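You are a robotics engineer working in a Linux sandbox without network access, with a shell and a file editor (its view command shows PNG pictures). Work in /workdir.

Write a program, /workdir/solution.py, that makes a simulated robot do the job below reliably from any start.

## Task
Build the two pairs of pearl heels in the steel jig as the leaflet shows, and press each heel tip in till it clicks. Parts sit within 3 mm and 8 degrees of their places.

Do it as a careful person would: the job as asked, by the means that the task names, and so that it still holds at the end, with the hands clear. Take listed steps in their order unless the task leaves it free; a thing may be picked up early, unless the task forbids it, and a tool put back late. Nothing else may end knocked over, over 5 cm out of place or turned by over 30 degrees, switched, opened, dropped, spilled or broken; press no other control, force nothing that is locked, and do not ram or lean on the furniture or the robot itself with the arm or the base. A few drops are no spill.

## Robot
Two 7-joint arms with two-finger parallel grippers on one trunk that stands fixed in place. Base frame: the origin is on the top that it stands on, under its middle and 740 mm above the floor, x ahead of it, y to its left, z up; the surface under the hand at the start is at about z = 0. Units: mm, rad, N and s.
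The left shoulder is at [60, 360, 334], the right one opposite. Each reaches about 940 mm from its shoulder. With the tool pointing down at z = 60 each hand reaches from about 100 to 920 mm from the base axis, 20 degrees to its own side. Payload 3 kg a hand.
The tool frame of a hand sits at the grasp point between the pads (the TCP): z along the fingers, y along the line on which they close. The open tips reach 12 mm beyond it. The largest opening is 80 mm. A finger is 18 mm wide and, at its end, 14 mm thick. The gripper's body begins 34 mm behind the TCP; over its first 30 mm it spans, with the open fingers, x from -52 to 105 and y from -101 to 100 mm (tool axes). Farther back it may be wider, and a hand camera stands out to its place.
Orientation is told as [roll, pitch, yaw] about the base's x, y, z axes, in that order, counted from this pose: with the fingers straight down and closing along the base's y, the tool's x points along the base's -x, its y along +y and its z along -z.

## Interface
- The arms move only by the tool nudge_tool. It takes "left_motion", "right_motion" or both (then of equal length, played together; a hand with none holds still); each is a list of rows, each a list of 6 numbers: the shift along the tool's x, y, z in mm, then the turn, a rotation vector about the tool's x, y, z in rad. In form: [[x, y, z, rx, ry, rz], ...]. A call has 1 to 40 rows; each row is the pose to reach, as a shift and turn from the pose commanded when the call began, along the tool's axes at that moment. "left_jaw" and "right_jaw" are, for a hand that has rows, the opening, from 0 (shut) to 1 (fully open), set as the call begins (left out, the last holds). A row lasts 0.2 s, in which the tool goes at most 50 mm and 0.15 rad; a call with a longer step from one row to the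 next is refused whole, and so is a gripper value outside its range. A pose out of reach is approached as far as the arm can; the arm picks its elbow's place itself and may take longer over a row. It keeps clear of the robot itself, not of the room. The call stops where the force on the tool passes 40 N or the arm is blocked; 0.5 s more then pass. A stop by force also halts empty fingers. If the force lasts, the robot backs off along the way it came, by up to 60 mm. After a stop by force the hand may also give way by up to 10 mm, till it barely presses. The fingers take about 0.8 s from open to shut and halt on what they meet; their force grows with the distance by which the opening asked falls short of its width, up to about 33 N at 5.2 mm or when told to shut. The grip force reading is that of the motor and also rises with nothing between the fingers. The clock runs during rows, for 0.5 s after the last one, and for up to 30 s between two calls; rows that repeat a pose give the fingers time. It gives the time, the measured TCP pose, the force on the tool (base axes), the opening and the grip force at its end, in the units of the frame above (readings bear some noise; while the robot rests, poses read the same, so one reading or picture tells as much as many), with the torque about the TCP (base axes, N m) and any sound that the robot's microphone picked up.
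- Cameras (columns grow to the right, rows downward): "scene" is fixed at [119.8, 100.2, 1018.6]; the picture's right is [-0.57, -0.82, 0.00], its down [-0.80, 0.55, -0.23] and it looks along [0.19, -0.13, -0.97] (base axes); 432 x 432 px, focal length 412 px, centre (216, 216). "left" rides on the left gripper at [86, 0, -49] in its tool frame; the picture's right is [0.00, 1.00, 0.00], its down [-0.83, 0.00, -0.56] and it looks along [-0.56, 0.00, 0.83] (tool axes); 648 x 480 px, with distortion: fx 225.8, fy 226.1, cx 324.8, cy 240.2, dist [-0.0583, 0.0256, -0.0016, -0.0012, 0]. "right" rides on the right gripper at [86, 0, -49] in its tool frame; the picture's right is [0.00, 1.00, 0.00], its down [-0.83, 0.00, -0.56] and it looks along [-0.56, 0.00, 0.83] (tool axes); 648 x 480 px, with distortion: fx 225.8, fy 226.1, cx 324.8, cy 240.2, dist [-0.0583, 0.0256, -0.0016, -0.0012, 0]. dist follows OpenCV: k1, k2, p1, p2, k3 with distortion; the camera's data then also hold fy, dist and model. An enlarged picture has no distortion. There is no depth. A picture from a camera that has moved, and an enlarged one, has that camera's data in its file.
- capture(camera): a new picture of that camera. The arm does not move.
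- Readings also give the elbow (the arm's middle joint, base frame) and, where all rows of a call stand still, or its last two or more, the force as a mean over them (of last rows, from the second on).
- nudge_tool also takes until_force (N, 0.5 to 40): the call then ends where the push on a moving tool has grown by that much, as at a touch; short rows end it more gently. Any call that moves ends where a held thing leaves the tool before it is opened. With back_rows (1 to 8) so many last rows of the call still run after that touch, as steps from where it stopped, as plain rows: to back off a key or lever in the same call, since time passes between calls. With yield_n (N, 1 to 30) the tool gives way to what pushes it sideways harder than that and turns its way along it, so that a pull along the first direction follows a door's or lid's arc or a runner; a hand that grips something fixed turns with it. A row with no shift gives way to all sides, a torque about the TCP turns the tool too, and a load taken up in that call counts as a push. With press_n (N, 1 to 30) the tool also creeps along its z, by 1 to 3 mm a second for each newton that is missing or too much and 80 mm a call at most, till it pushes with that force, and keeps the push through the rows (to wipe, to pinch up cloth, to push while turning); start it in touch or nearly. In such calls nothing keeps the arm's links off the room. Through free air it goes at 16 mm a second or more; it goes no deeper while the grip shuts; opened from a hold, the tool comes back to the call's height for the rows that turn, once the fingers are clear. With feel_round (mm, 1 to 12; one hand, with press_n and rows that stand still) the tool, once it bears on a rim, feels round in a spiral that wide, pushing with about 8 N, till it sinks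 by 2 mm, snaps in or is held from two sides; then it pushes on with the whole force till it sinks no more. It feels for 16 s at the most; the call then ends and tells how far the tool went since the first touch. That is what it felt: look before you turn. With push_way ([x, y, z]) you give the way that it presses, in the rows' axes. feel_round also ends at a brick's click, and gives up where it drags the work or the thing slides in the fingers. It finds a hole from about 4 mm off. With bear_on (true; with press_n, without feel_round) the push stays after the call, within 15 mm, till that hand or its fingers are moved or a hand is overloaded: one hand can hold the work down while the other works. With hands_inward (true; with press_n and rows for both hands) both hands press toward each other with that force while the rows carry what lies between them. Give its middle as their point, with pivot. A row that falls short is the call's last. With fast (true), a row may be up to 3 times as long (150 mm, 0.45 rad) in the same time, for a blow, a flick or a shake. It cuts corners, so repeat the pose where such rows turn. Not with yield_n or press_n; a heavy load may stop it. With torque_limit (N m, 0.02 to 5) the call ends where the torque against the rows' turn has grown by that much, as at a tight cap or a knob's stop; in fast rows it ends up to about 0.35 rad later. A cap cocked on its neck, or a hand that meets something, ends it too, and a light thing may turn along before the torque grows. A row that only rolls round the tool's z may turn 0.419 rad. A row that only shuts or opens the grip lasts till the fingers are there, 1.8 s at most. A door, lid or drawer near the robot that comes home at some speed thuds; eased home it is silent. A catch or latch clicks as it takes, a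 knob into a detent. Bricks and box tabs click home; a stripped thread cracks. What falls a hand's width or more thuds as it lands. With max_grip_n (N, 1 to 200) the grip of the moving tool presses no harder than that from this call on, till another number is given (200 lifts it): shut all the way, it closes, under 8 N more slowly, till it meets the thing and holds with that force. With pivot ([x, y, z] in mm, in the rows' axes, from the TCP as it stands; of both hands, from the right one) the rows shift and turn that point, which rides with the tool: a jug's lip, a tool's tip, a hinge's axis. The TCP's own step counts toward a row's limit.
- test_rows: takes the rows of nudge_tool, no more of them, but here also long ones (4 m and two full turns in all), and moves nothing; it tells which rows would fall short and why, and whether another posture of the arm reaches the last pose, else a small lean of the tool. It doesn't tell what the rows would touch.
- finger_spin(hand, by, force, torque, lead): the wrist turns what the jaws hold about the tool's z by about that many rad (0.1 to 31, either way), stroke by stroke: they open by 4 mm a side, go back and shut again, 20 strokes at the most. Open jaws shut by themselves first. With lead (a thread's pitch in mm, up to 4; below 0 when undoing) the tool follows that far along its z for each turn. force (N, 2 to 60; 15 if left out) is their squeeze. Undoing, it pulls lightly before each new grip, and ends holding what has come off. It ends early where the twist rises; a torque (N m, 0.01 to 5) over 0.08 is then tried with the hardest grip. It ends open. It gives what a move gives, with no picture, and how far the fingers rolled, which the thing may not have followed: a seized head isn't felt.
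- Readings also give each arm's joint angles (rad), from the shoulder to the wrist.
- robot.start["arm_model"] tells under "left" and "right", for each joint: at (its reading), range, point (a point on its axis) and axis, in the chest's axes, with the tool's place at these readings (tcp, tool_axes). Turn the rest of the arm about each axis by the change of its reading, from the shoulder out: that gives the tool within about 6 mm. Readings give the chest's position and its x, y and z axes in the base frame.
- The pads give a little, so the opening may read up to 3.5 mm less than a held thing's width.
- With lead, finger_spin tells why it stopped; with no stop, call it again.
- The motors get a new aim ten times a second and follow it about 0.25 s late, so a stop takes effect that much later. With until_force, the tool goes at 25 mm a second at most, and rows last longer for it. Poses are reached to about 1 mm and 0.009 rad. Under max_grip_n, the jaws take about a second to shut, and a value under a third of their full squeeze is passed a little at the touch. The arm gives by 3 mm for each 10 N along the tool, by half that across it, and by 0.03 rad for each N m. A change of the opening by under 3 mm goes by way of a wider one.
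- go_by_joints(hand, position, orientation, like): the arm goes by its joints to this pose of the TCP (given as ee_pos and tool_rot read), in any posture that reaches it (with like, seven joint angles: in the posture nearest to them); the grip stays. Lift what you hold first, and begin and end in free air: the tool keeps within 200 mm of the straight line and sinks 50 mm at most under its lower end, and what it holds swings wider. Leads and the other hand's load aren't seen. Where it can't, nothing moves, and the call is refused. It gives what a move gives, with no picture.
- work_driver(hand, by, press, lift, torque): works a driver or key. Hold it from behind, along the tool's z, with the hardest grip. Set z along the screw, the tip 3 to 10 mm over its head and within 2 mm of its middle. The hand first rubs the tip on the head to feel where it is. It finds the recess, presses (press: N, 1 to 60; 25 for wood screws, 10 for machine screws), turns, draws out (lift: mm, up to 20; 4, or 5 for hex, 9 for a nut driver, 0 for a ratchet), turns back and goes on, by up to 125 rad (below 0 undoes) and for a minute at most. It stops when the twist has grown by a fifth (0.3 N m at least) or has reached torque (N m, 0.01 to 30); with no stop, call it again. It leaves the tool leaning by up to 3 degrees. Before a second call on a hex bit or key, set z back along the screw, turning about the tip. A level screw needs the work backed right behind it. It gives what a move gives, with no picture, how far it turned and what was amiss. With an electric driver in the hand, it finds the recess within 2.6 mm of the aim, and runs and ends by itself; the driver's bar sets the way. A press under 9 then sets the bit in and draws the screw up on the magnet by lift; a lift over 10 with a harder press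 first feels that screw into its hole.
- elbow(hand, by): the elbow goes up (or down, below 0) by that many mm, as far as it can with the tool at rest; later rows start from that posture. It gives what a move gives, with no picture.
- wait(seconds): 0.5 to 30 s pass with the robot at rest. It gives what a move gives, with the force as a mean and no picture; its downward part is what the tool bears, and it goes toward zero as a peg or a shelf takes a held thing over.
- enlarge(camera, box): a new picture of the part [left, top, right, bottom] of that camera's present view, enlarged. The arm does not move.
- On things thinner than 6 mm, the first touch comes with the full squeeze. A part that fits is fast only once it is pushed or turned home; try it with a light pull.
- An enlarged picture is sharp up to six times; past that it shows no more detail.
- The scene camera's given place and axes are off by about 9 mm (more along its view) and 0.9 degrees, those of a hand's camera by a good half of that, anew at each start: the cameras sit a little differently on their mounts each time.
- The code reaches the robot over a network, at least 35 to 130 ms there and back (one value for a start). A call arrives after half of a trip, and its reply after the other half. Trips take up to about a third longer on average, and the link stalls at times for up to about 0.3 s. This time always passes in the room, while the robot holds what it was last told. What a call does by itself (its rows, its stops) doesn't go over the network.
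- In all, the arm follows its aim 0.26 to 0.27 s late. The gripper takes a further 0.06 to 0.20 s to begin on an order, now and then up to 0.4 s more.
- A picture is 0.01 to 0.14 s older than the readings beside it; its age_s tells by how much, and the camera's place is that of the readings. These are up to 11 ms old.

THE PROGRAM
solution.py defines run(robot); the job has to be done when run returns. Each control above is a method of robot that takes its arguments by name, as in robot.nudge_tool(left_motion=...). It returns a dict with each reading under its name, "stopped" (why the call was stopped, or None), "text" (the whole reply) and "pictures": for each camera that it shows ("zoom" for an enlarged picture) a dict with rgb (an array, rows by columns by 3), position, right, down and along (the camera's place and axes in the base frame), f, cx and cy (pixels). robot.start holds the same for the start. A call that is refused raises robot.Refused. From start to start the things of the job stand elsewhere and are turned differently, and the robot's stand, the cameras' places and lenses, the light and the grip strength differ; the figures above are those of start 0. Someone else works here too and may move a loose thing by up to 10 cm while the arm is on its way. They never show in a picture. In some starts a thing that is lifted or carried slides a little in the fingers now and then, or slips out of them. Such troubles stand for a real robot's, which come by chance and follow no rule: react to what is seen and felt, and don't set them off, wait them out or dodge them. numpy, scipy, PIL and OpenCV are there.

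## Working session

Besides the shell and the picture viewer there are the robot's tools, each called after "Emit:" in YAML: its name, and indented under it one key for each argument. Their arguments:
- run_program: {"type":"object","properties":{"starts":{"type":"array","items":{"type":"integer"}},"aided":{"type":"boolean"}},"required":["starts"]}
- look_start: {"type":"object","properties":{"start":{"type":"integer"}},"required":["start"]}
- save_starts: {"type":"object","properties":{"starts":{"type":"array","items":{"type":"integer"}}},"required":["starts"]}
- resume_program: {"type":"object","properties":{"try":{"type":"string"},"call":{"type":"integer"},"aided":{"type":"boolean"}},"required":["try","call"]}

Start 0 reads:
t: 0.0
left_ee_pos: [561.5, 272.1, 279.1]
left_tool_rot: [0.0, 0.0, 0.0]
left_contact_force: [0.8, 0.4, -1.3]
left_moment: [-0.01, -0.05, -0.03]
left_width: 80.0
left_finger_force: 0.0
left_joint angles: [0.086, -0.052, 0.087, 2.276, 0.005, 0.918, 0.169]
left_elbow: [124.2, 346.3, 652.1]
right_ee_pos: [563.7, -221.2, 282.3]
right_tool_rot: [0.0, 0.0, 0.0]
right_contact_force: [-0.3, 0.2, -0.2]
right_moment: [-0.01, 0.03, -0.01]
right_width: 80.0
right_finger_force: 0.1
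right_joint angles: [0.19, -0.019, 0.079, 2.225, 0.002, 0.934, 0.267]
right_elbow: [135.4, -338.3, 650.4]
chest position: [0.1, 0.0, 334.0]
chest axes: [[1.0, 0.0, 0.0], [0.0, 1.0, 0.0], [0.0, 0.0, 1.0]]
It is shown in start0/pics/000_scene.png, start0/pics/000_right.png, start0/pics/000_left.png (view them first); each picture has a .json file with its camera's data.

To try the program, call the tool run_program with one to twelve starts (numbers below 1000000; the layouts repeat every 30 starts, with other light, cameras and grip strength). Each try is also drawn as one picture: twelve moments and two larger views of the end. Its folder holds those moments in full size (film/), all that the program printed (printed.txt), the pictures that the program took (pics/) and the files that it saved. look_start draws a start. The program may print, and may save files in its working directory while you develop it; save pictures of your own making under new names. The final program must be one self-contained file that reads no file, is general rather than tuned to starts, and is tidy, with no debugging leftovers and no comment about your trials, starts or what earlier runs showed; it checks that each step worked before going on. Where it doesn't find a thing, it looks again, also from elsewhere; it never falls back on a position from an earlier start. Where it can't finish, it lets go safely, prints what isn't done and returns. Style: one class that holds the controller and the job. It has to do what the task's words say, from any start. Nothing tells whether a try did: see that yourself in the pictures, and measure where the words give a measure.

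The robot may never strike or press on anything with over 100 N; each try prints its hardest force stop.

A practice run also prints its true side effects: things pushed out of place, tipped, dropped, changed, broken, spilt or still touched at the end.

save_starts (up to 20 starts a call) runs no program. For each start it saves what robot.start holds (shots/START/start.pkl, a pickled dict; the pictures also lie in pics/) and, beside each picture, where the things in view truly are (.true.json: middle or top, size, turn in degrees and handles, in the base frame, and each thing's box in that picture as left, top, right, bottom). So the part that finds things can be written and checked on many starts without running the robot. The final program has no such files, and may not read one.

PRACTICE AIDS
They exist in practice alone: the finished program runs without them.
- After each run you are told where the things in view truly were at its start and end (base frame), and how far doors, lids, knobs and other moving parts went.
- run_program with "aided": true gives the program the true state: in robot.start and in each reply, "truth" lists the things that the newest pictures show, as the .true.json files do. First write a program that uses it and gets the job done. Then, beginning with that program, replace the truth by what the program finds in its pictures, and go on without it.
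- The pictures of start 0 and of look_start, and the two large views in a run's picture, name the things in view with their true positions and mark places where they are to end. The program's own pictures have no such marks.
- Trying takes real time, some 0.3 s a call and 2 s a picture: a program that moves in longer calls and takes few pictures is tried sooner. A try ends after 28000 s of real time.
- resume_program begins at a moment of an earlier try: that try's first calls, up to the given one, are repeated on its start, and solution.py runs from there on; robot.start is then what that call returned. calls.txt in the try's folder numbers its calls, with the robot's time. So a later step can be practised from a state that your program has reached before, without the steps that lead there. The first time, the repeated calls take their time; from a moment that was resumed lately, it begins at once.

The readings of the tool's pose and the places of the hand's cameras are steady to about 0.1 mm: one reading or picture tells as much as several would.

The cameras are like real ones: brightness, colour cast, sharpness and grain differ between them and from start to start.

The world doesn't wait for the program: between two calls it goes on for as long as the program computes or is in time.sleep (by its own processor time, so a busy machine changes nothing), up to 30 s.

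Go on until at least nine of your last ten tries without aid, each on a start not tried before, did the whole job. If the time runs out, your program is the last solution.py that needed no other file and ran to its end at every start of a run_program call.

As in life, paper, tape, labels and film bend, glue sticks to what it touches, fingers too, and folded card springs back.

```bash
cd /workdir; ls -laR . | head -50; for f in start0/pics/*.json; do echo $f; cat $f; echo; done; nproc; python3 -c "import cv2,scipy,numpy;print(cv2.__version__,scipy.__version__,numpy.__version__)"
```

```text
.:
total 16
drwxr-xr-x  4 agent agent 4096 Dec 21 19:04 .
drwxr-xr-x 22 root  root  4096 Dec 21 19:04 ..
drwxr-xr-x  2 agent agent 4096 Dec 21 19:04 pics
drwxr-xr-x  3 agent agent 4096 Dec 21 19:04 start0

./pics:
total 8
drwxr-xr-x 2 agent agent 4096 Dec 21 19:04 .
drwxr-xr-x 4 agent agent 4096 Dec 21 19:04 ..

./start0:
total 12
drwxr-xr-x 3 agent agent 4096 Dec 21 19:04 .
drwxr-xr-x 4 agent agent 4096 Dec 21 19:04 ..
drwxr-xr-x 2 agent agent 4096 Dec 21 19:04 pics

./start0/pics:
total 984
drwxr-xr-x 2 agent agent   4096 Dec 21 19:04 .
drwxr-xr-x 3 agent agent   4096 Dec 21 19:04 ..
-rw-r--r-- 1 agent agent    272 Jan  1  1970 000_left.json
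-rw-r--r-- 1 agent agent 351456 Jan  1  1970 000_left.png
-rw-r--r-- 1 agent agent    271 Jan  1  1970 000_right.json
-rw-r--r-- 1 agent agent 342475 Jan  1  1970 000_right.png
-rw-r--r-- 1 agent agent    196 Jan  1  1970 000_scene.json
-rw-r--r-- 1 agent agent 286964 Jan  1  1970 000_scene.png
start0/pics/000_left.json
{"position": [475.3, 271.3, 329.0], "right": [0.0005, 1.0, 0.0014], "down": [0.8264, -0.0011, 0.5631], "along": [0.5631, 0.0009, -0.8264], "f": 225.8, "cx": 324.8, "cy": 240.2, "fy": 226.1, "dist": [-0.0583, 0.0256, -0.0016, -0.0012, 0], "model": "radial", "age_s": 0.023}
start0/pics/000_right.json
{"position": [477.7, -221.1, 330.6], "right": [0.0003, 1.0, 0.0015], "down": [0.8266, -0.001, 0.5629], "along": [0.5629, 0.001, -0.8266], "f": 225.8, "cx": 324.8, "cy": 240.2, "fy": 226.1, "dist": [-0.0583, 0.0256, -0.0016, -0.0012, 0], "model": "radial", "age_s": 0.046}
start0/pics/000_scene.json
{"position": [119.8, 100.2, 1018.6], "right": [-0.5659, -0.8245, 0.0], "down": [-0.8028, 0.551, -0.2276], "along": [0.1877, -0.1288, -0.9737], "f": 411.5, "cx": 216.0, "cy": 216.0, "age_s": 0.045}
2
4.12.0 1.16.1 2.3.5
```

View /workdir/start0/pics/000_scene.png

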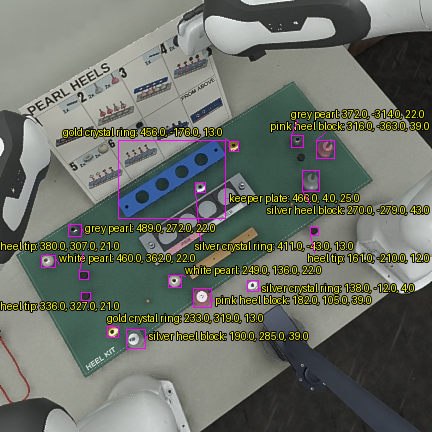

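View /workdir/start0/pics/000_right.png

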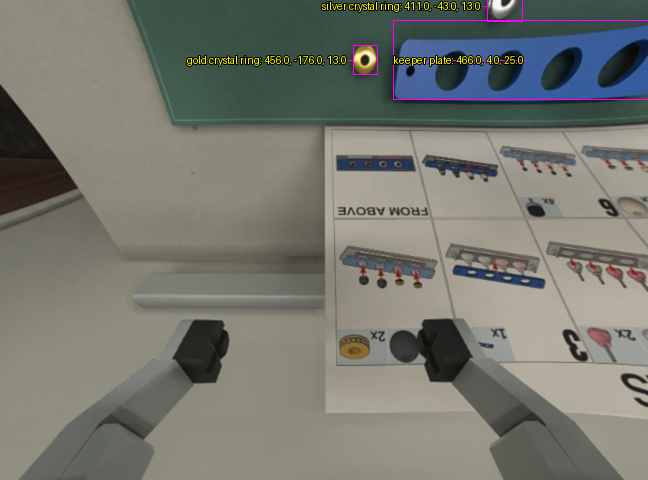

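View /workdir/start0/pics/000_left.png

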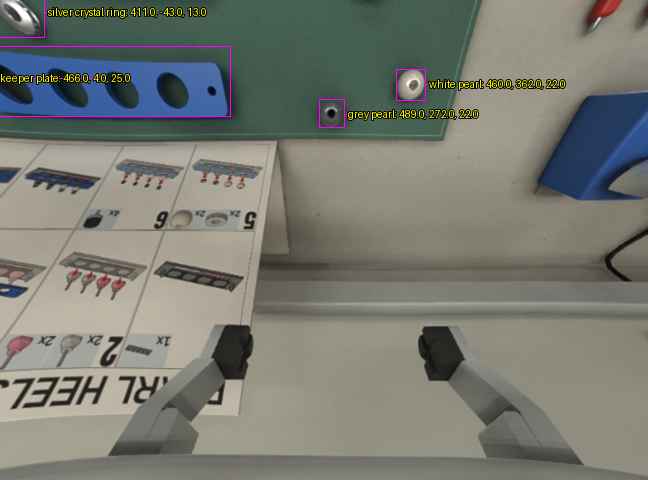

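Emit:
save_starts:
  starts: [0,1,2,3,4,5,6,7,8,9,10,11,12,13,14,15,16,17,18,19]

```text
shots/0: start.pkl, pics/000_scene.true.json, pics/000_right.true.json, pics/000_left.true.json
shots/1: start.pkl, pics/000_scene.true.json, pics/000_right.true.json, pics/000_left.true.json
shots/2: start.pkl, pics/000_scene.true.json, pics/000_right.true.json, pics/000_left.true.json
shots/3: start.pkl, pics/000_scene.true.json, pics/000_right.true.json, pics/000_left.true.json
shots/4: start.pkl, pics/000_scene.true.json, pics/000_right.true.json, pics/000_left.true.json
shots/5: start.pkl, pics/000_scene.true.json, pics/000_right.true.json, pics/000_left.true.json
shots/6: start.pkl, pics/000_scene.true.json, pics/000_right.true.json, pics/000_left.true.json
shots/7: start.pkl, pics/000_scene.true.json, pics/000_right.true.json, pics/000_left.true.json
shots/8: start.pkl, pics/000_scene.true.json, pics/000_right.true.json, pics/000_left.true.json
shots/9: start.pkl, pics/000_scene.true.json, pics/000_right.true.json, pics/000_left.true.json
shots/10: start.pkl, pics/000_scene.true.json, pics/000_right.true.json, pics/000_left.true.json
shots/11: start.pkl, pics/000_scene.true.json, pics/000_right.true.json, pics/000_left.true.json
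shots/12: start.pkl, pics/000_scene.true.json, pics/000_right.true.json, pics/000_left.true.json
shots/13: start.pkl, pics/000_scene.true.json, pics/000_right.true.json, pics/000_left.true.json
shots/14: start.pkl, pics/000_scene.true.json, pics/000_right.true.json, pics/000_left.true.json
shots/15: start.pkl, pics/000_scene.true.json, pics/000_right.true.json, pics/000_left.true.json
shots/16: start.pkl, pics/000_scene.true.json, pics/000_right.true.json, pics/000_left.true.json
shots/17: start.pkl, pics/000_scene.true.json, pics/000_right.true.json, pics/000_left.true.json
shots/18: start.pkl, pics/000_scene.true.json, pics/000_right.true.json, pics/000_left.true.json
shots/19: start.pkl, pics/000_scene.true.json, pics/000_right.true.json, pics/000_left.true.json
```

Emit:
look_start:
  start: 1

```text
t: 0.0
left_ee_pos: [451.7, 368.8, 315.8]
left_tool_rot: [0.0, 0.0, 0.0]
left_contact_force: [-0.5, 0.4, 0.7]
left_moment: [-0.01, -0.02, -0.02]
left_width: 80.0
left_finger_force: 0.1
left_joint angles: [-0.042, -0.461, 0.019, 2.581, 0.01, 1.019, -0.03]
left_elbow: [-7.0, 354.2, 656.1]
right_ee_pos: [554.3, -78.6, 336.9]
right_tool_rot: [0.0, 0.0, 0.0]
right_contact_force: [-0.3, -0.6, 1.0]
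right_moment: [0.02, -0.02, 0.03]
right_width: 80.0
right_finger_force: 0.1
right_joint angles: [0.438, 0.059, 0.082, 1.983, -0.005, 1.1, 0.52]
right_elbow: [151.5, -309.0, 641.5]
chest position: [-0.0, -0.0, 334.0]
chest axes: [[1.0, 0.0004, 0.0], [-0.0004, 1.0, 0.0], [0.0, 0.0, 1.0]]
pictures: runs/002_start1/pics/000_scene.png, runs/002_start1/pics/000_right.png, runs/002_start1/pics/000_left.png
```

```bash
cd /workdir; ls shots/0 shots/0/pics; cat shots/0/pics/000_scene.true.json; echo; python3 -c "
import pickle
s=pickle.load(open('shots/0/start.pkl','rb'))
for k,v in s.items():
    if k=='pictures':
        for c,p in v.items(): print(c,{a:(b.shape if hasattr(b,'shape') and b.ndim>1 else b) for a,b in p.items()})
    else: print(k,v)
"
```

```text
shots/0:
pics
start.pkl

shots/0/pics:
000_left.json
000_left.png
000_left.true.json
000_right.json
000_right.png
000_right.true.json
000_scene.json
000_scene.png
000_scene.true.json
{"time_s": 0.0, "things": [{"name": "keeper plate", "centre": [466.0, 4.0, 25.0], "size": [292.0, 52.0, 8.0], "yaw": -90.0, "tilt": 0, "foot_top_z": [21.0, 29.0], "box": [118, 140, 225, 218]}, {"name": "pink heel block", "centre": [182.0, 105.0, 39.0], "size": [44.0, 40.0, 60.0], "yaw": -4.0, "tilt": 0, "foot_top_z": [9.0, 69.0], "box": [193, 288, 211, 307]}, {"name": "gold crystal ring", "centre": [456.0, -176.0, 13.0], "size": [25.0, 25.0, 8.0], "yaw": -65.0, "tilt": 0, "foot_top_z": [9.0, 17.0], "box": [229, 141, 238, 151]}, {"name": "white pearl", "centre": [460.0, 362.0, 22.0], "size": [29.0, 29.0, 26.0], "yaw": -112.0, "tilt": 0, "foot_top_z": [9.0, 35.0], "box": [41, 255, 55, 267]}, {"name": "pink heel block", "centre": [316.0, -363.0, 39.0], "size": [44.0, 40.0, 60.0], "yaw": -67.0, "tilt": 0, "foot_top_z": [9.0, 69.0], "box": [316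, 140, 334, 158]}, {"name": "gold crystal ring", "centre": [233.0, 319.0, 13.0], "size": [25.0, 25.0, 8.0], "yaw": -46.0, "tilt": 0, "foot_top_z": [9.0, 17.0], "box": [107, 326, 118, 337]}, {"name": "white pearl", "centre": [249.0, 136.0, 22.0], "size": [29.0, 29.0, 26.0], "yaw": -73.0, "tilt": 0, "foot_top_z": [9.0, 35.0], "box": [168, 275, 181, 287]}, {"name": "silver heel block", "centre": [270.0, -279.0, 43.0], "size": [44.0, 40.0, 60.0], "yaw": -47.0, "tilt": 13, "foot_top_z": [7.0, 79.0], "box": [302, 170, 319, 191]}, {"name": "silver crystal ring", "centre": [138.0, -12.0, 4.0], "size": [25.0, 25.0, 8.0], "yaw": 174.0, "tilt": 0, "foot_top_z": [0.0, 8.0], "box": [247, 280, 258, 291]}, {"name": "grey pearl", "centre": [372.0, -314.0, 22.0], "size": [29.0, 29.0, 26.0], "yaw": 0.0, "tilt": 0, "foot_top_z": [9.0, 35.0], "box": [291, 135, 303, 147]}, {"name": "silver heel block", "centre": [190.0, 285.0, 39.0], "size": [44.0, 40.0, 60.0], "yaw": -3.0, "tilt": 0, "foot_top_z": [9.0, 69.0], "box": [126, 329, 145, 348]}, {"name": "silver crystal ring", "centre": [411.0, -43.0, 13.0], "size": [25.0, 25.0, 8.0], "yaw": -114.0, "tilt": 0, "foot_top_z": [9.0, 17.0], "box": [195, 182, 205, 192]}, {"name": "grey pearl", "centre": [489.0, 272.0, 22.0], "size": [29.0, 29.0, 26.0], "yaw": -122.0, "tilt": 0, "foot_top_z": [9.0, 35.0], "box": [68, 224, 81, 236]}, {"name": "heel tip", "centre": [336.0, 327.0, 21.0], "size": [18.0, 18.0, 23.0], "yaw": -26.0, "tilt": 0, "foot_top_z": [9.0, 32.0], "box": [81, 292, 90, 300]}, {"name": "heel tip", "centre": [380.0, 307.0, 21.0], "size": [18.0, 18.0, 23.0], "yaw": 134.0, "tilt": 0, "foot_top_z": [9.0, 32.0], "box": [79, 271, 88, 279]}, {"name": "heel tip", "centre": [161.0, -210.0, 12.0], "size": [18.0, 18.0, 23.0], "yaw": 9.0, "tilt": 0,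 "foot_top_z": [0.0, 23.0], "box": [310, 227, 318, 235]}]}
stopped None
text t: 0.0
left_ee_pos: [561.5, 272.1, 279.1]
left_tool_rot: [0.0, 0.0, 0.0]
left_contact_force: [0.8, 0.4, -1.3]
left_moment: [-0.01, -0.05, -0.03]
left_width: 80.0
left_finger_force: 0.0
left_joint angles: [0.086, -0.052, 0.087, 2.276, 0.005, 0.918, 0.169]
left_elbow: [124.2, 346.3, 652.1]
right_ee_pos: [563.7, -221.2, 282.3]
right_tool_rot: [0.0, 0.0, 0.0]
right_contact_force: [-0.3, 0.2, -0.2]
right_moment: [-0.01, 0.03, -0.01]
right_width: 80.0
right_finger_force: 0.1
right_joint angles: [0.19, -0.019, 0.079, 2.225, 0.002, 0.934, 0.267]
right_elbow: [135.4, -338.3, 650.4]
chest position: [0.1, 0.0, 334.0]
chest axes: [[1.0, 0.0, 0.0], [0.0, 1.0, 0.0], [0.0, 0.0, 1.0]]
t 0.0
left_ee_pos [561.5, 272.1, 279.1]
left_tool_rot [0.0, 0.0, 0.0]
left_contact_force [0.8, 0.4, -1.3]
left_moment [-0.01, -0.05, -0.03]
left_width 80.0
left_finger_force 0.0
left_joint angles [0.086, -0.052, 0.087, 2.276, 0.005, 0.918, 0.169]
left_elbow [124.2, 346.3, 652.1]
right_ee_pos [563.7, -221.2, 282.3]
right_tool_rot [0.0, 0.0, 0.0]
right_contact_force [-0.3, 0.2, -0.2]
right_moment [-0.01, 0.03, -0.01]
right_width 80.0
right_finger_force 0.1
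right_joint angles [0.19, -0.019, 0.079, 2.225, 0.002, 0.934, 0.267]
right_elbow [135.4, -338.3, 650.4]
chest position [0.1, 0.0, 334.0]
chest axes [[1.0, 0.0, 0.0], [0.0, 1.0, 0.0], [0.0, 0.0, 1.0]]
scene {'position': array([ 119.8,  100.2, 1018.6]), 'right': array([-0.5659, -0.8245,  0.    ]), 'down': array([-0.8028,  0.551 , -0.2276]), 'along': array([ 0.1877, -0.1288, -0.9737]), 'f': 411.5, 'cx': 216.0, 'cy': 216.0, 'age_s': 0.045, 'rgb': (432, 432, 3)}
right {'position': array([ 477.7, -221.1,  330.6]), 'right': array([3.0e-04, 1.0e+00, 1.5e-03]), 'down': array([ 0.8266, -0.001 ,  0.5629]), 'along': array([ 0.5629,  0.001 , -0.8266]), 'f': 225.8, 'cx': 324.8, 'cy': 240.2, 'fy': 226.1, 'dist': array([-0.0583,  0.0256, -0.0016, -0.0012,  0.    ]), 'model': 'radial', 'age_s': 0.046, 'rgb': (480, 648, 3)}
left {'position': array([475.3, 271.3, 329. ]), 'right': array([5.0e-04, 1.0e+00, 1.4e-03]), 'down': array([ 0.8264, -0.0011,  0.5631]), 'along': array([ 0.5631,  0.0009, -0.8264]), 'f': 225.8, 'cx': 324.8, 'cy': 240.2, 'fy': 226.1, 'dist': array([-0.0583,  0.0256, -0.0016, -0.0012,  0.    ]), 'model': 'radial', 'age_s': 0.023, 'rgb': (480, 648, 3)}
arm_model {'left': {'at': [0.08587, -0.05219, 0.08709, 2.27556, 0.00559, 0.91804, 0.16947], 'range': [[-2.86234, 2.86234], [-1.72788, 1.72788], [-2.86234, 2.86234], [0.10472, 3.03687], [-2.86234, 2.86234], [-0.57596, 3.12414], [-3.64774, 2.07694]], 'point': [[60.0, 360.0, 0.0], [60.0, 360.0, 0.0], [43.6, 361.4, 315.6], [124.7, 347.2, 319.9], [474.7, 286.9, 152.2], [474.7, 286.9, 152.2], [561.5, 272.0, 45.2]], 'axis': [[0.0, 0.0, -1.0], [0.0858, 0.9963, 0.0], [0.0519, -0.0045, -0.9986], [0.1721, 0.9851, 0.0045], [-0.783, 0.134, 0.6074], [0.1687, 0.9857, 0.0001], [0.0, -0.0001, 1.0]], 'slides': [False, False, False, False, False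, False, False], 'tcp': [561.5, 272.0, -54.8], 'tool_axes': [[-1.0, 0.0, 0.0], [0.0, 1.0, 0.0001], [0.0, 0.0001, -1.0]]}, 'right': {'at': [0.19024, -0.01833, 0.07854, 2.22599, 0.00175, 0.93375, 0.26756], 'range': [[-2.86234, 2.86234], [-1.72788, 1.72788], [-2.86234, 2.86234], [0.10472, 3.03687], [-2.86234, 2.86234], [-0.57596, 3.12414], [-3.64774, 2.07694]], 'point': [[60.0, -360.0, 0.0], [60.0, -360.0, 0.0], [54.3, -361.1, 316.0], [133.8, -339.2, 317.5], [478.8, -244.4, 155.4], [478.8, -244.4, 155.4], [563.7, -221.2, 48.4]], 'axis': [[0.0, 0.0, 1.0], [-0.1891, 0.982, 0.0], [-0.018, -0.0035, 0.9998], [-0.2655, 0.9641, -0.0014], [0.7753, 0.2126, -0.5948], [-0.2645, 0.9644, 0.0], [0.0, 0.0, -1.0]], 'slides': [False, False, False, False, False, False, False], 'tcp': [563.7, -221.2, -51.6], 'tool_axes': [[-1.0, -0.0001, 0.0], [-0.0001, 1.0, 0.0], [0.0, 0.0, -1.0]]}}
```

View /workdir/runs/002_start1/pics/000_scene.png

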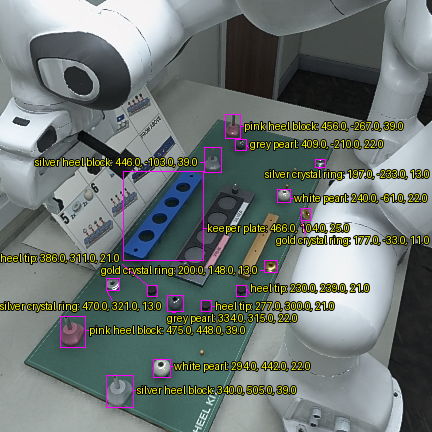

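```bash
cd /workdir; mkdir -p v; cat > mont.py <<'E'
import pickle,numpy as np,cv2,json
ims=[]
for i in range(20):
    s=pickle.load(open(f'shots/{i}/start.pkl','rb'))
    p=s['pictures']['scene']
    im=p['rgb'][:,:,::-1].copy()
    cv2.putText(im,str(i),(5,25),0,0.9,(0,255,255),2)
    ims.append(im)
    print(i,p['position'],p['along'],p['f'],p['rgb'].shape,s['left_ee_pos'],s['right_ee_pos'], s['pictures']['left']['f'])
for k in range(2):
    rows=[np.hstack(ims[k*10+r*4:k*10+r*4+4]) for r in range(2)]
    cv2.imwrite(f'v/m{k}.png',np.vstack(rows))
E
python3 mont.py
```

```text
0 [ 119.8  100.2 1018.6] [ 0.1877 -0.1288 -0.9737] 411.5 (432, 432, 3) [561.5, 272.1, 279.1] [563.7, -221.2, 282.3] 225.8
1 [ 56.9 770.8 761.4] [ 0.2927 -0.6541 -0.6975] 468.7 (432, 432, 3) [451.7, 368.8, 315.8] [554.3, -78.6, 336.9] 225.8
2 [ 108.2 -923.2  772. ] [ 0.1479  0.6837 -0.7146] 428.1 (432, 432, 3) [484.9, -17.3, 354.8] [441.7, -467.6, 356.1] 225.8
3 [  108.1 -1078.4   654.2] [ 0.0844  0.7967 -0.5985] 399.8 (432, 432, 3) [579.9, -107.8, 352.1] [345.5, -450.8, 345.9] 225.8
4 [  55.7  130.5 1031.1] [ 0.2897 -0.0118 -0.957 ] 442.8 (432, 432, 3) [427.6, 433.1, 356.1] [549.6, -69.8, 312.3] 225.8
5 [  75.2   69.7 1064.5] [ 0.2523 -0.0361 -0.967 ] 425.9 (432, 432, 3) [553.9, 217.4, 343.1] [484.2, -173.1, 343.3] 225.8
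6 [-22.9 262.1 850.3] [ 0.284  -0.4966 -0.8202] 423.1 (432, 432, 3) [553.3, -83.4, 287.5] [361.1, -462.4, 268.5] 225.8
7 [  64.2   -2.6 1065.2] [ 0.165   0.0026 -0.9863] 469.0 (432, 432, 3) [598.5, 166.0, 292.3] [445.4, -256.7, 355.0] 225.8
8 [  55.9 -728.8  867.9] [ 0.2826  0.4766 -0.8324] 541.6 (432, 432, 3) [518.5, -21.6, 318.6] [424.7, -452.9, 356.0] 225.8
9 [ -89.9    2.4 1072.1] [ 0.337   0.0222 -0.9412] 509.2 (432, 432, 3) [506.8, 240.5, 349.9] [510.3, -261.7, 285.7] 225.8
10 [-95.   -2.5 878.6] [ 0.4115 -0.015  -0.9113] 190.3 (432, 432, 3) [625.0, 287.6, 262.5] [511.3, -207.8, 251.4] 225.8
11 [-55.9 292.2 731.7] [ 0.3176 -0.6885 -0.652 ] 472.2 (432, 432, 3) [621.5, -51.3, 313.3] [69.1, -779.7, 259.9] 225.8
12 [  90.5 -813.7  779.1] [ 0.2435  0.6598 -0.7109] 468.3 (432, 432, 3) [569.1, 13.7, 355.6] [475.7, -474.3, 293.8] 225.8
13 [ 103.2   82.3 1042. ] [ 0.2023 -0.0173 -0.9792] 405.8 (432, 432, 3) [494.6, 377.3, 290.5] [575.3, -104.7, 301.6] 225.8
14 [  60.4  205.2 1096.9] [ 0.1646 -0.0913 -0.9821] 457.1 (432, 432, 3) [462.3, 505.7, 303.0] [683.0, -44.1, 286.0] 225.8
15 [-120.5  -32.7 1372.5] [ 0.267   0.0496 -0.9624] 593.5 (432, 432, 3) [501.5, 248.8, 259.3] [669.4, -151.4, 316.0] 225.8
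16 [  85.3 -873.7  646.1] [ 0.2907  0.7292 -0.6194] 475.8 (432, 432, 3) [632.1, 60.7, 257.6] [444.9, -409.8, 297.4] 225.8
17 [ -71.8    7.  1061.5] [ 0.3322 -0.0186 -0.943 ] 484.6 (432, 432, 3) [512.1, 226.2, 263.0] [508.5, -204.2, 297.6] 225.8
18 [-208.2 -367.9  816.6] [ 0.4874  0.5035 -0.7134] 533.2 (432, 432, 3) [321.1, 493.2, 303.9] [612.5, 28.5, 313.9] 225.8
19 [  41.5   23.5 1040.1] [ 0.2484  0.066  -0.9664] 356.5 (432, 432, 3) [522.9, 385.1, 293.0] [485.0, -12.6, 335.6] 225.8
```

View /workdir/v/m0.png

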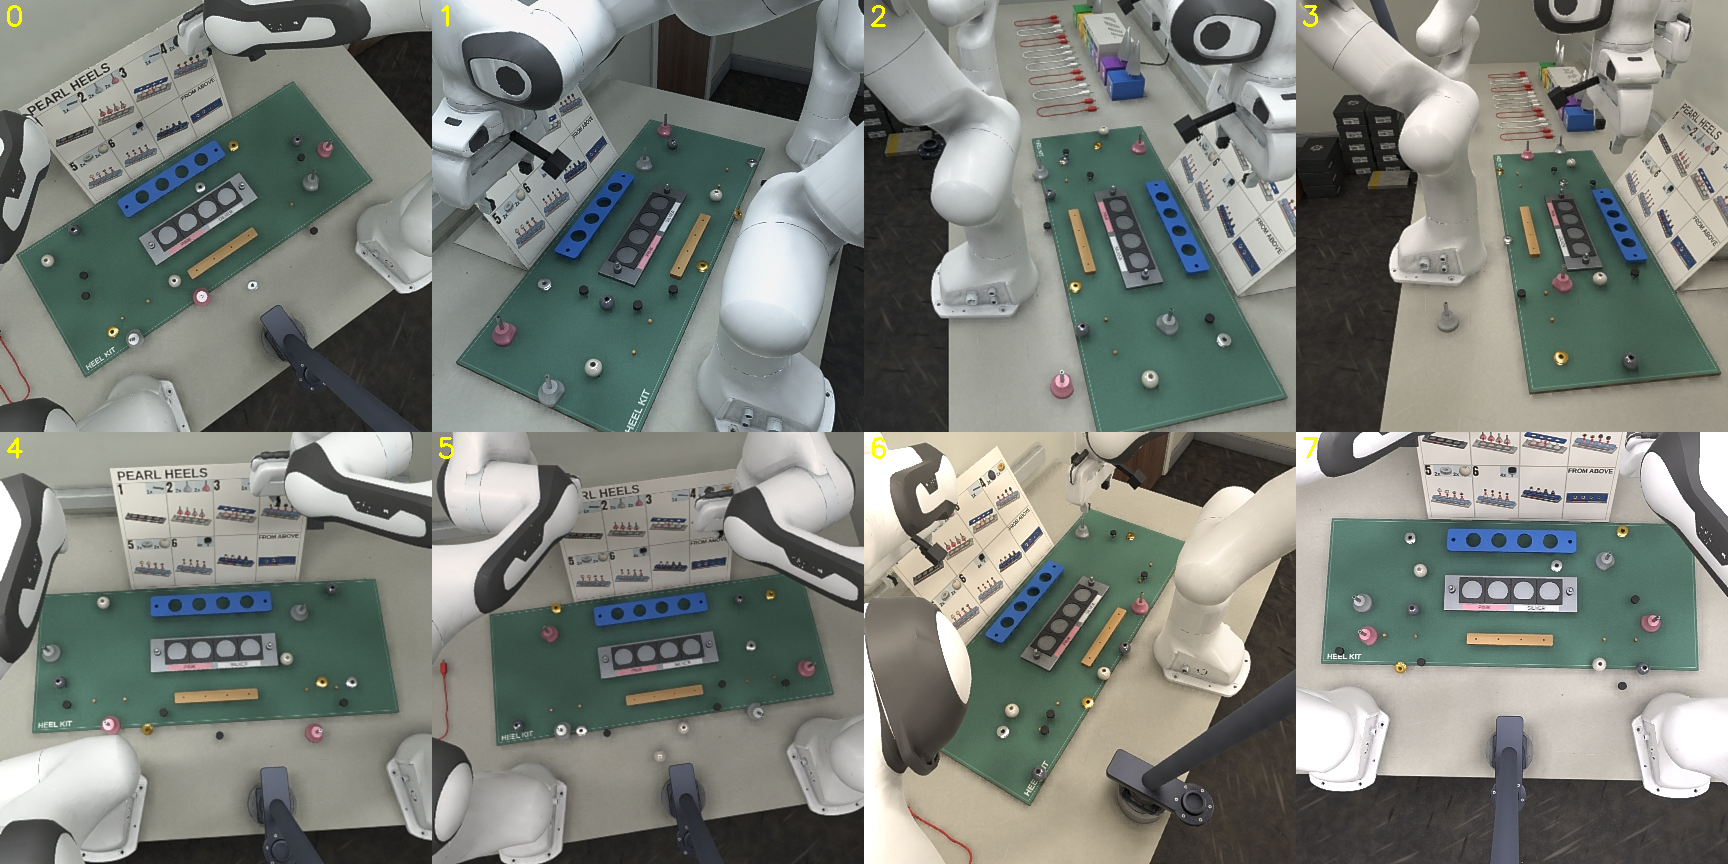

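View /workdir/v/m1.png

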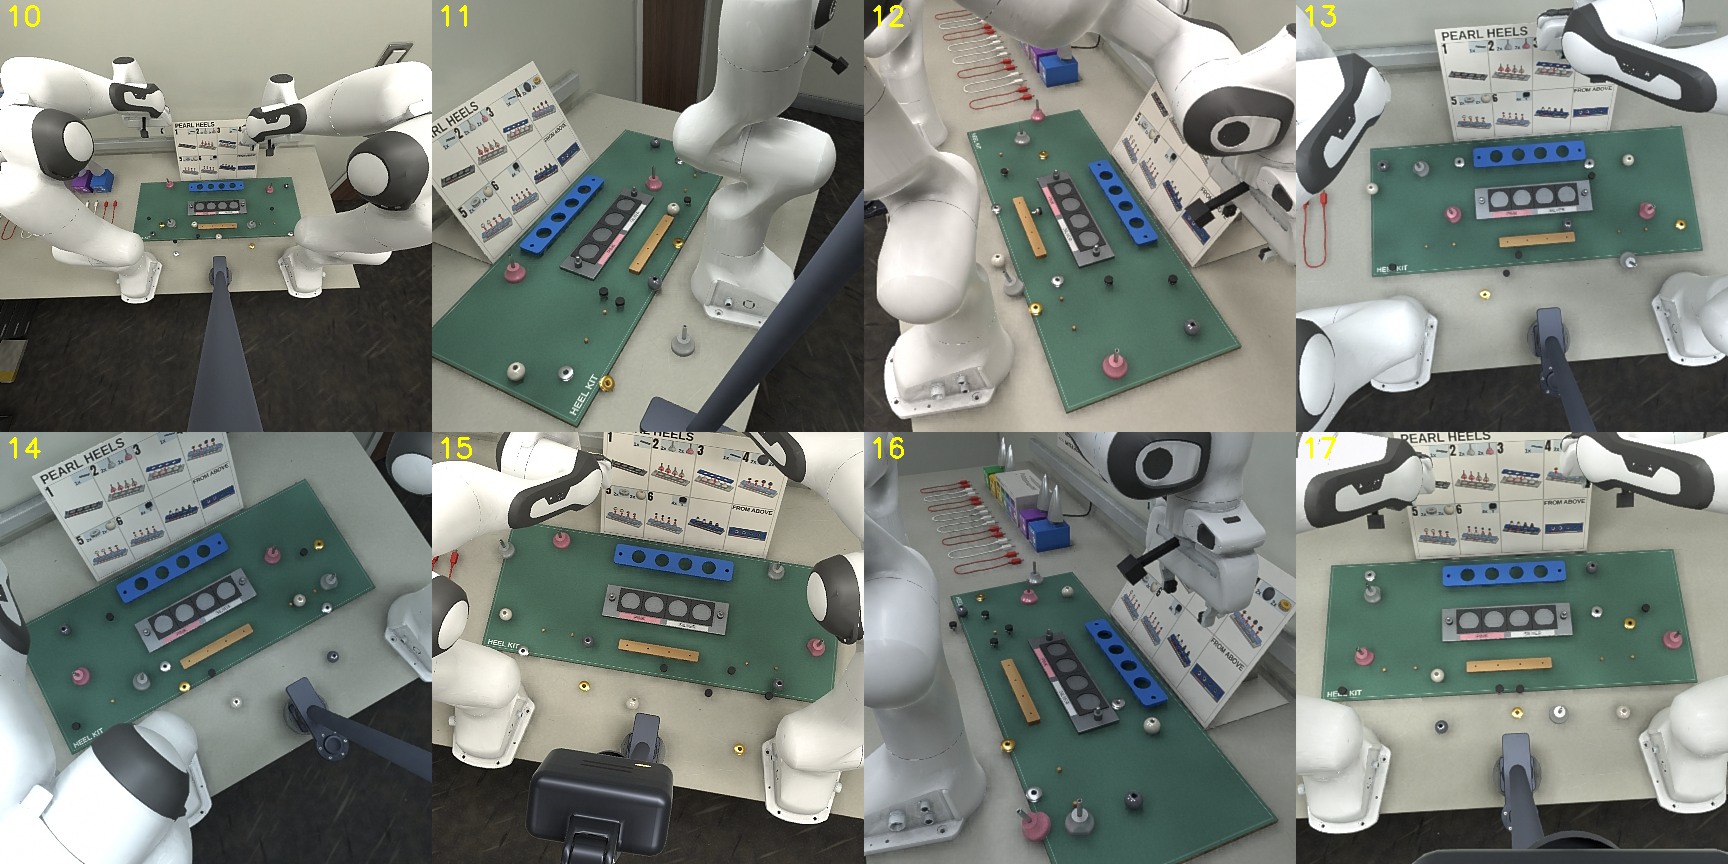

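```bash
cd /workdir; cat > tr.py <<'E'
import json,sys
for i in map(int,sys.argv[1:]):
    seen={}
    for c in ('scene','left','right'):
        for t in json.load(open(f'shots/{i}/pics/000_{c}.true.json'))['things']:
            seen[(t['name'],tuple(t['centre']))]=t
    print('---',i,len(seen))
    for k in sorted(seen):
        t=seen[k]
        ex={a:b for a,b in t.items() if a not in('name','centre','size','yaw','tilt','foot_top_z','box')}
        print(t['name'],t['centre'],t['size'],t['yaw'],t['tilt'],t['foot_top_z'],ex or '')
E
python3 tr.py 1 2 3 4
```

```text
--- 1 16
gold crystal ring [177.0, -33.0, 11.0] [25.0, 25.0, 8.0] 22.0 46 [-3.0, 25.0] 
gold crystal ring [200.0, 148.0, 13.0] [25.0, 25.0, 8.0] -88.0 0 [9.0, 17.0] 
grey pearl [334.0, 315.0, 22.0] [29.0, 29.0, 26.0] -16.0 0 [9.0, 35.0] 
grey pearl [409.0, -210.0, 22.0] [29.0, 29.0, 26.0] 75.0 0 [9.0, 35.0] 
heel tip [230.0, 239.0, 21.0] [18.0, 18.0, 23.0] 72.0 0 [9.0, 32.0] 
heel tip [277.0, 300.0, 21.0] [18.0, 18.0, 23.0] 85.0 0 [9.0, 32.0] 
heel tip [386.0, 311.0, 21.0] [18.0, 18.0, 23.0] -94.0 0 [9.0, 32.0] 
keeper plate [466.0, 104.0, 25.0] [292.0, 52.0, 8.0] -90.0 0 [21.0, 29.0] 
pink heel block [456.0, -267.0, 39.0] [44.0, 40.0, 60.0] -82.0 0 [9.0, 69.0] 
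pink heel block [475.0, 448.0, 39.0] [44.0, 40.0, 60.0] -81.0 0 [9.0, 69.0] 
silver crystal ring [197.0, -233.0, 13.0] [25.0, 25.0, 8.0] -127.0 0 [9.0, 17.0] 
silver crystal ring [470.0, 321.0, 13.0] [25.0, 25.0, 8.0] -72.0 0 [9.0, 17.0] 
silver heel block [340.0, 505.0, 39.0] [44.0, 40.0, 60.0] -97.0 0 [9.0, 69.0] 
silver heel block [446.0, -103.0, 39.0] [44.0, 40.0, 60.0] -51.0 0 [9.0, 69.0] 
white pearl [240.0, -61.0, 22.0] [29.0, 29.0, 26.0] -109.0 0 [9.0, 35.0] 
white pearl [294.0, 442.0, 22.0] [29.0, 29.0, 26.0] -101.0 0 [9.0, 35.0] 
--- 2 16
gold crystal ring [203.0, -417.0, 13.0] [25.0, 25.0, 8.0] 1.0 0 [9.0, 17.0] 
gold crystal ring [364.0, 46.0, 13.0] [25.0, 25.0, 8.0] 95.0 0 [9.0, 17.0] 
grey pearl [194.0, -138.0, 22.0] [29.0, 29.0, 26.0] 43.0 0 [9.0, 35.0] 
grey pearl [195.0, -522.0, 22.0] [29.0, 29.0, 26.0] 61.0 0 [9.0, 35.0] 
heel tip [171.0, -239.0, 12.0] [18.0, 18.0, 23.0] 103.0 0 [0.0, 23.0] 
heel tip [265.0, 18.0, 21.0] [18.0, 18.0, 23.0] -95.0 0 [9.0, 32.0] 
heel tip [442.0, -552.0, 21.0] [18.0, 18.0, 23.0] -165.0 0 [9.0, 32.0] 
keeper plate [466.0, -296.0, 25.0] [292.0, 52.0, 8.0] -90.0 0 [21.0, 29.0] 
pink heel block [137.0, -613.0, 30.0] [44.0, 40.0, 60.0] 94.0 0 [0.0, 60.0] 
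pink heel block [473.0, 7.0, 39.0] [44.0, 40.0, 60.0] 93.0 0 [9.0, 69.0] 
silver crystal ring [256.0, -1.0, 13.0] [25.0, 25.0, 8.0] -24.0 0 [9.0, 17.0] 
silver crystal ring [456.0, -594.0, 13.0] [25.0, 25.0, 8.0] -15.0 0 [9.0, 17.0] 
silver heel block [185.0, -45.0, 39.0] [44.0, 40.0, 60.0] -53.0 0 [9.0, 69.0] 
silver heel block [362.0, -541.0, 39.0] [44.0, 40.0, 60.0] -58.0 0 [9.0, 69.0] 
white pearl [291.0, -641.0, 22.0] [29.0, 29.0, 26.0] -145.0 0 [9.0, 35.0] 
white pearl [394.0, 100.0, 22.0] [29.0, 29.0, 26.0] 15.0 0 [9.0, 35.0] 
--- 3 16
gold crystal ring [193.0, 5.0, 13.0] [25.0, 25.0, 8.0] 159.0 0 [9.0, 17.0] 
gold crystal ring [246.0, -660.0, 13.0] [25.0, 25.0, 8.0] 47.0 0 [9.0, 17.0] 
grey pearl [363.0, -686.0, 22.0] [29.0, 29.0, 26.0] -176.0 0 [9.0, 35.0] 
heel tip [193.0, -514.0, 21.0] [18.0, 18.0, 23.0] 106.0 0 [9.0, 32.0] 
heel tip [358.0, -24.0, 21.0] [18.0, 18.0, 23.0] 85.0 0 [9.0, 32.0] 
heel tip [446.0, -481.0, 21.0] [18.0, 18.0, 23.0] -111.0 0 [9.0, 32.0] 
heel tip [455.0, -111.0, 21.0] [18.0, 18.0, 23.0] -126.0 0 [9.0, 32.0] 
keeper plate [466.0, -296.0, 25.0] [292.0, 52.0, 8.0] -90.0 0 [21.0, 29.0] 
pink heel block [287.0, -483.0, 39.0] [44.0, 40.0, 60.0] -52.0 0 [9.0, 69.0] 
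pink heel block [290.0, 91.0, 39.0] [44.0, 40.0, 60.0] 128.0 0 [9.0, 69.0] 
silver crystal ring [184.0, -323.0, 13.0] [25.0, 25.0, 8.0] 165.0 0 [9.0, 17.0] 
silver crystal ring [376.0, -78.0, 13.0] [25.0, 25.0, 8.0] -56.0 0 [9.0, 17.0] 
silver heel block [45.0, -553.0, 30.0] [44.0, 40.0, 60.0] -107.0 0 [0.0, 60.0] 
silver heel block [408.0, 117.0, 39.0] [44.0, 40.0, 60.0] -135.0 0 [9.0, 69.0] 
white pearl [367.0, -486.0, 22.0] [29.0, 29.0, 26.0] 109.0 0 [9.0, 35.0] 
white pearl [421.0, 17.0, 22.0] [29.0, 29.0, 26.0] 104.0 0 [9.0, 35.0] 
--- 4 16
gold crystal ring [174.0, 264.0, 10.0] [25.0, 25.0, 8.0] -104.0 32 [-2.0, 21.0] 
gold crystal ring [261.0, -145.0, 13.0] [25.0, 25.0, 8.0] -113.0 0 [9.0, 17.0] 
grey pearl [292.0, 462.0, 22.0] [29.0, 29.0, 26.0] -139.0 0 [9.0, 35.0] 
grey pearl [491.0, -195.0, 22.0] [29.0, 29.0, 26.0] -159.0 0 [9.0, 35.0] 
heel tip [151.0, 102.0, 12.0] [18.0, 18.0, 23.0] -160.0 0 [0.0, 23.0] 
heel tip [208.0, -185.0, 21.0] [18.0, 18.0, 23.0] -53.0 0 [9.0, 32.0] 
heel tip [208.0, 225.0, 21.0] [18.0, 18.0, 23.0] 61.0 0 [9.0, 32.0] 
heel tip [238.0, 442.0, 21.0] [18.0, 18.0, 23.0] -131.0 0 [9.0, 32.0] 
keeper plate [466.0, 104.0, 25.0] [292.0, 52.0, 8.0] -90.0 0 [21.0, 29.0] 
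pink heel block [146.0, -113.0, 30.0] [44.0, 40.0, 60.0] -7.0 0 [0.0, 60.0] 
pink heel block [189.0, 345.0, 39.0] [44.0, 40.0, 60.0] -115.0 0 [9.0, 69.0] 
silver crystal ring [257.0, -215.0, 13.0] [25.0, 25.0, 8.0] 0.0 0 [9.0, 17.0] 
silver heel block [364.0, 485.0, 39.0] [44.0, 40.0, 60.0] 149.0 0 [9.0, 69.0] 
silver heel block [434.0, -110.0, 39.0] [44.0, 40.0, 60.0] 67.0 0 [9.0, 69.0] 
white pearl [319.0, -66.0, 22.0] [29.0, 29.0, 26.0] -102.0 0 [9.0, 35.0] 
white pearl [484.0, 365.0, 22.0] [29.0, 29.0, 26.0] 120.0 0 [9.0, 35.0] 
```

```bash
cd /workdir; cat > base.py <<'E'
import numpy as np, cv2, pickle
from scipy.spatial.transform import Rotation as Rot
R0=np.diag([-1.,1.,-1.])
def RPY(r,p,y): return Rot.from_euler('xyz',[r,p,y]).as_matrix()@R0
class B:
    def __init__(s,robot):
        s.r=robot; s.last=robot.start
    def pose(s,h):
        return np.array(s.last[h+'_ee_pos'],float),RPY(*s.last[h+'_tool_rot'])
    def move(s,h,p,R=None,jaw=None,step=40,hold=0,**kw):
        p0,Ra=s.pose(h)
        if R is None: R=Ra
        d=Ra.T@(np.array(p,float)-p0); rv=Rot.from_matrix(Ra.T@R).as_rotvec()
        n=int(max(1,np.ceil(np.linalg.norm(d)/step),np.ceil(np.linalg.norm(rv)/0.13)))
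        rows=[list(map(float,np.r_[d,rv]*(i+1)/n)) for i in range(n)]
        rows+= [rows[-1]]*hold
        a={h+'_motion':rows}
        if jaw is not None: a[h+'_jaw']=jaw
        s.last=s.r.nudge_tool(**a,**kw)
        return s.last
    def show(s,h,tag=''):
        l=s.last
        print(tag,l['t'],l[h+'_ee_pos'],l[h+'_tool_rot'],'F',l[h+'_contact_force'],'M',l[h+'_moment'],'w',l[h+'_width'],l[h+'_finger_force'],l['stopped'])
E
cat base.py > solution.py; cat >> solution.py <<'E'
def run(robot):
    b=B(robot)
    r=b.move('right',[430,0,300],RPY(0,0,0))
    print(r['text']); print(r.keys(), r['pictures'].keys())
    r=robot.capture(camera='right'); print(r['text'],r.keys())
    for box in ([150,100,500,400],[170,140,330,260],[320,140,480,260],[170,240,330,360],[320,240,480,360]):
        r=robot.enlarge(camera='right',box=box); z=r['pictures']['zoom']; print({k:(v.shape if k=='rgb' else v) for k,v in z.items()})
    print(r['text'])
    r=b.move('right',[330,0,200],RPY(0,0.3,0))
    print(r['text'])
    r=robot.capture(camera='right')
    for box in ([100,60,550,400],[170,140,330,260],[320,140,480,260]):
        r=robot.enlarge(camera='right',box=box); z=r['pictures']['zoom']; print({k:(v.shape if k=='rgb' else v) for k,v in z.items()})
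E
```

```text
(no output)
```

Emit:
run_program:
  starts: [0]

```text
start 0: the program ran to its end; ended at 5 s after 12 calls; force stops 0; side effects: none; picture: runs/003_start0/film.png
truly, at the start (base frame, mm): keeper plate middle [466.0, 4.0, 25.0], turned -90.0 degrees; pink heel block middle [182.0, 105.0, 39.0], turned -4.0 degrees; gold crystal ring middle [456.0, -176.0, 13.0], turned -65.0 degrees; white pearl middle [460.0, 362.0, 22.0], turned -112.0 degrees; pink heel block middle [316.0, -363.0, 39.0], turned -67.0 degrees; gold crystal ring middle [233.0, 319.0, 13.0], turned -46.0 degrees; white pearl middle [249.0, 136.0, 22.0], turned -73.0 degrees; silver heel block middle [270.0, -279.0, 43.0], turned -47.0 degrees; silver crystal ring middle [138.0, -12.0, 4.0], turned 174.0 degrees; grey pearl middle [372.0, -314.0, 22.0], turned 0.0 degrees; silver heel block middle [190.0, 285.0, 39.0], turned -3.0 degrees; silver crystal ring middle [411.0, -43.0, 13.0], turned -114.0 degrees; grey pearl middle [489.0, 272.0, 22.0], turned -122.0 degrees; heel tip middle [336.0, 327.0, 21.0], turned -26.0 degrees; heel tip middle [380.0, 307.0, 21.0], turned 134.0 degrees; heel tip middle [161.0, -210.0, 12.0], turned 9.0 degrees
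truly, at the end (base frame, mm): keeper plate middle [466.0, 4.0, 25.0], turned -90.0 degrees; pink heel block middle [182.0, 105.0, 39.0], turned -4.0 degrees; gold crystal ring middle [456.0, -176.0, 13.0], turned -65.0 degrees; white pearl middle [460.0, 362.0, 22.0], turned -112.0 degrees; pink heel block middle [316.0, -363.0, 39.0], turned -67.0 degrees; gold crystal ring middle [233.0, 319.0, 13.0], turned -46.0 degrees; white pearl middle [249.0, 136.0, 22.0], turned -73.0 degrees; silver heel block middle [270.0, -279.0, 43.0], turned -47.0 degrees; silver crystal ring middle [138.0, -12.0, 4.0], turned 174.0 degrees; grey pearl middle [372.0, -314.0, 22.0], turned 0.0 degrees; silver heel block middle [190.0, 285.0, 39.0], turned -3.0 degrees; silver crystal ring middle [411.0, -43.0, 13.0], turned -114.0 degrees; grey pearl middle [489.0, 272.0, 22.0], turned -122.0 degrees; heel tip middle [336.0, 327.0, 21.0], turned -26.0 degrees; heel tip middle [380.0, 307.0, 21.0], turned 134.0 degrees; heel tip middle [161.0, -210.0, 12.0], turned 9.0 degrees
rray([5.0e-04, 1.0e+00, 1.3e-03]), 'down': array([ 0.8265, -0.0011,  0.5628]), 'along': array([ 5.628e-01,  8.000e-04, -8.265e-01]), 'f': 885.0, 'cx': 624.4, 'cy': 401.1, 'age_s': 0.028, 'rgb': (481, 648, 3)}
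{'position': array([344.5,   0.4, 350.8]), 'right': array([4.0e-04, 1.0e+00, 1.4e-03]), 'down': array([ 0.8265, -0.0011,  0.5628]), 'along': array([ 0.5628,  0.0009, -0.8265]), 'f': 881.4, 'cx': 21.0, 'cy': 401.1, 'age_s': 0.024, 'rgb': (481, 648, 3)}
{'position': array([344.5,   0.4, 350.9]), 'right': array([5.0e-04, 1.0e+00, 1.4e-03]), 'down': array([ 0.8265, -0.0011,  0.5628]), 'along': array([ 0.5628,  0.0009, -0.8265]), 'f': 877.2, 'cx': 623.3, 'cy': 0.5, 'age_s': 0.031, 'rgb': (481, 648, 3)}
{'position': array([344.6,   0.4, 350.9]), 'right': array([5.0e-04, 1.0e+00, 1.5e-03]), 'down': array([ 0.8265, -0.0012,  0.5628]), 'along': array([ 0.5628,  0.0009, -0.8265]), 'f': 873.7, 'cx': 21.9, 'cy': 0.5, 'age_s': 0.024, 'rgb': (481, 648, 3)}
3.87 times; it has an f, cx and cy of its own
t: 4.5
left_ee_pos: [561.5, 272.1, 279.1]
left_tool_rot: [0.0, 0.0, 0.0]
left_contact_force: [-0.5, -0.5, 0.2]
left_moment: [-0.06, -0.02, -0.01]
left_width: 80.0
left_finger_force: 0.0
left_joint angles: [0.086, -0.052, 0.087, 2.276, 0.005, 0.918, 0.169]
left_elbow: [124.2, 346.3, 652.1]
right_ee_pos: [328.9, -1.0, 197.4]
right_tool_rot: [0.003, 0.3, -0.002]
right_contact_force: [0.0, 0.3, -0.1]
right_moment: [-0.02, 0.0, 0.0]
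right_width: 80.0
right_finger_force: 0.1
right_joint angles: [0.468, 0.014, 0.387, 2.407, 0.278, 0.937, 0.668]
right_elbow: [116.7, -297.7, 649.2]
right joints allow a turn about the tool's z of: [1.396, -4.189]
chest position: [0.1, 0.0, 334.0]
chest axes: [[1.0, 0.0, 0.0], [0.0, 1.0, 0.0], [0.0, 0.0, 1.0]]
{'position': array([261.5,  -1. , 269.5]), 'right': array([0.0036, 1.    , 0.005 ]), 'down': array([ 0.9562, -0.005 ,  0.2927]), 'along': array([ 0.2927,  0.0037, -0.9562]), 'f': 310.6, 'cx': 322.4, 'cy': 253.4, 'age_s': 0.028, 'rgb': (481, 648, 3)}
{'position': array([261.6,  -1. , 269.5]), 'right': array([0.0036, 1.    , 0.005 ]), 'down': array([ 0.9563, -0.005 ,  0.2927]), 'along': array([ 0.2927,  0.0037, -0.9563]), 'f': 885.0, 'cx': 624.4, 'cy': 401.1, 'age_s': 0.038, 'rgb': (481, 648, 3)}
{'position': array([261.6,  -1. , 269.5]), 'right': array([0.0036, 1.    , 0.0049]), 'down': array([ 0.9563, -0.0049,  0.2926]), 'along': array([ 0.2926,  0.0036, -0.9563]), 'f': 881.4, 'cx': 21.0, 'cy': 401.1, 'age_s': 0.021, 'rgb': (481, 648, 3)}
```

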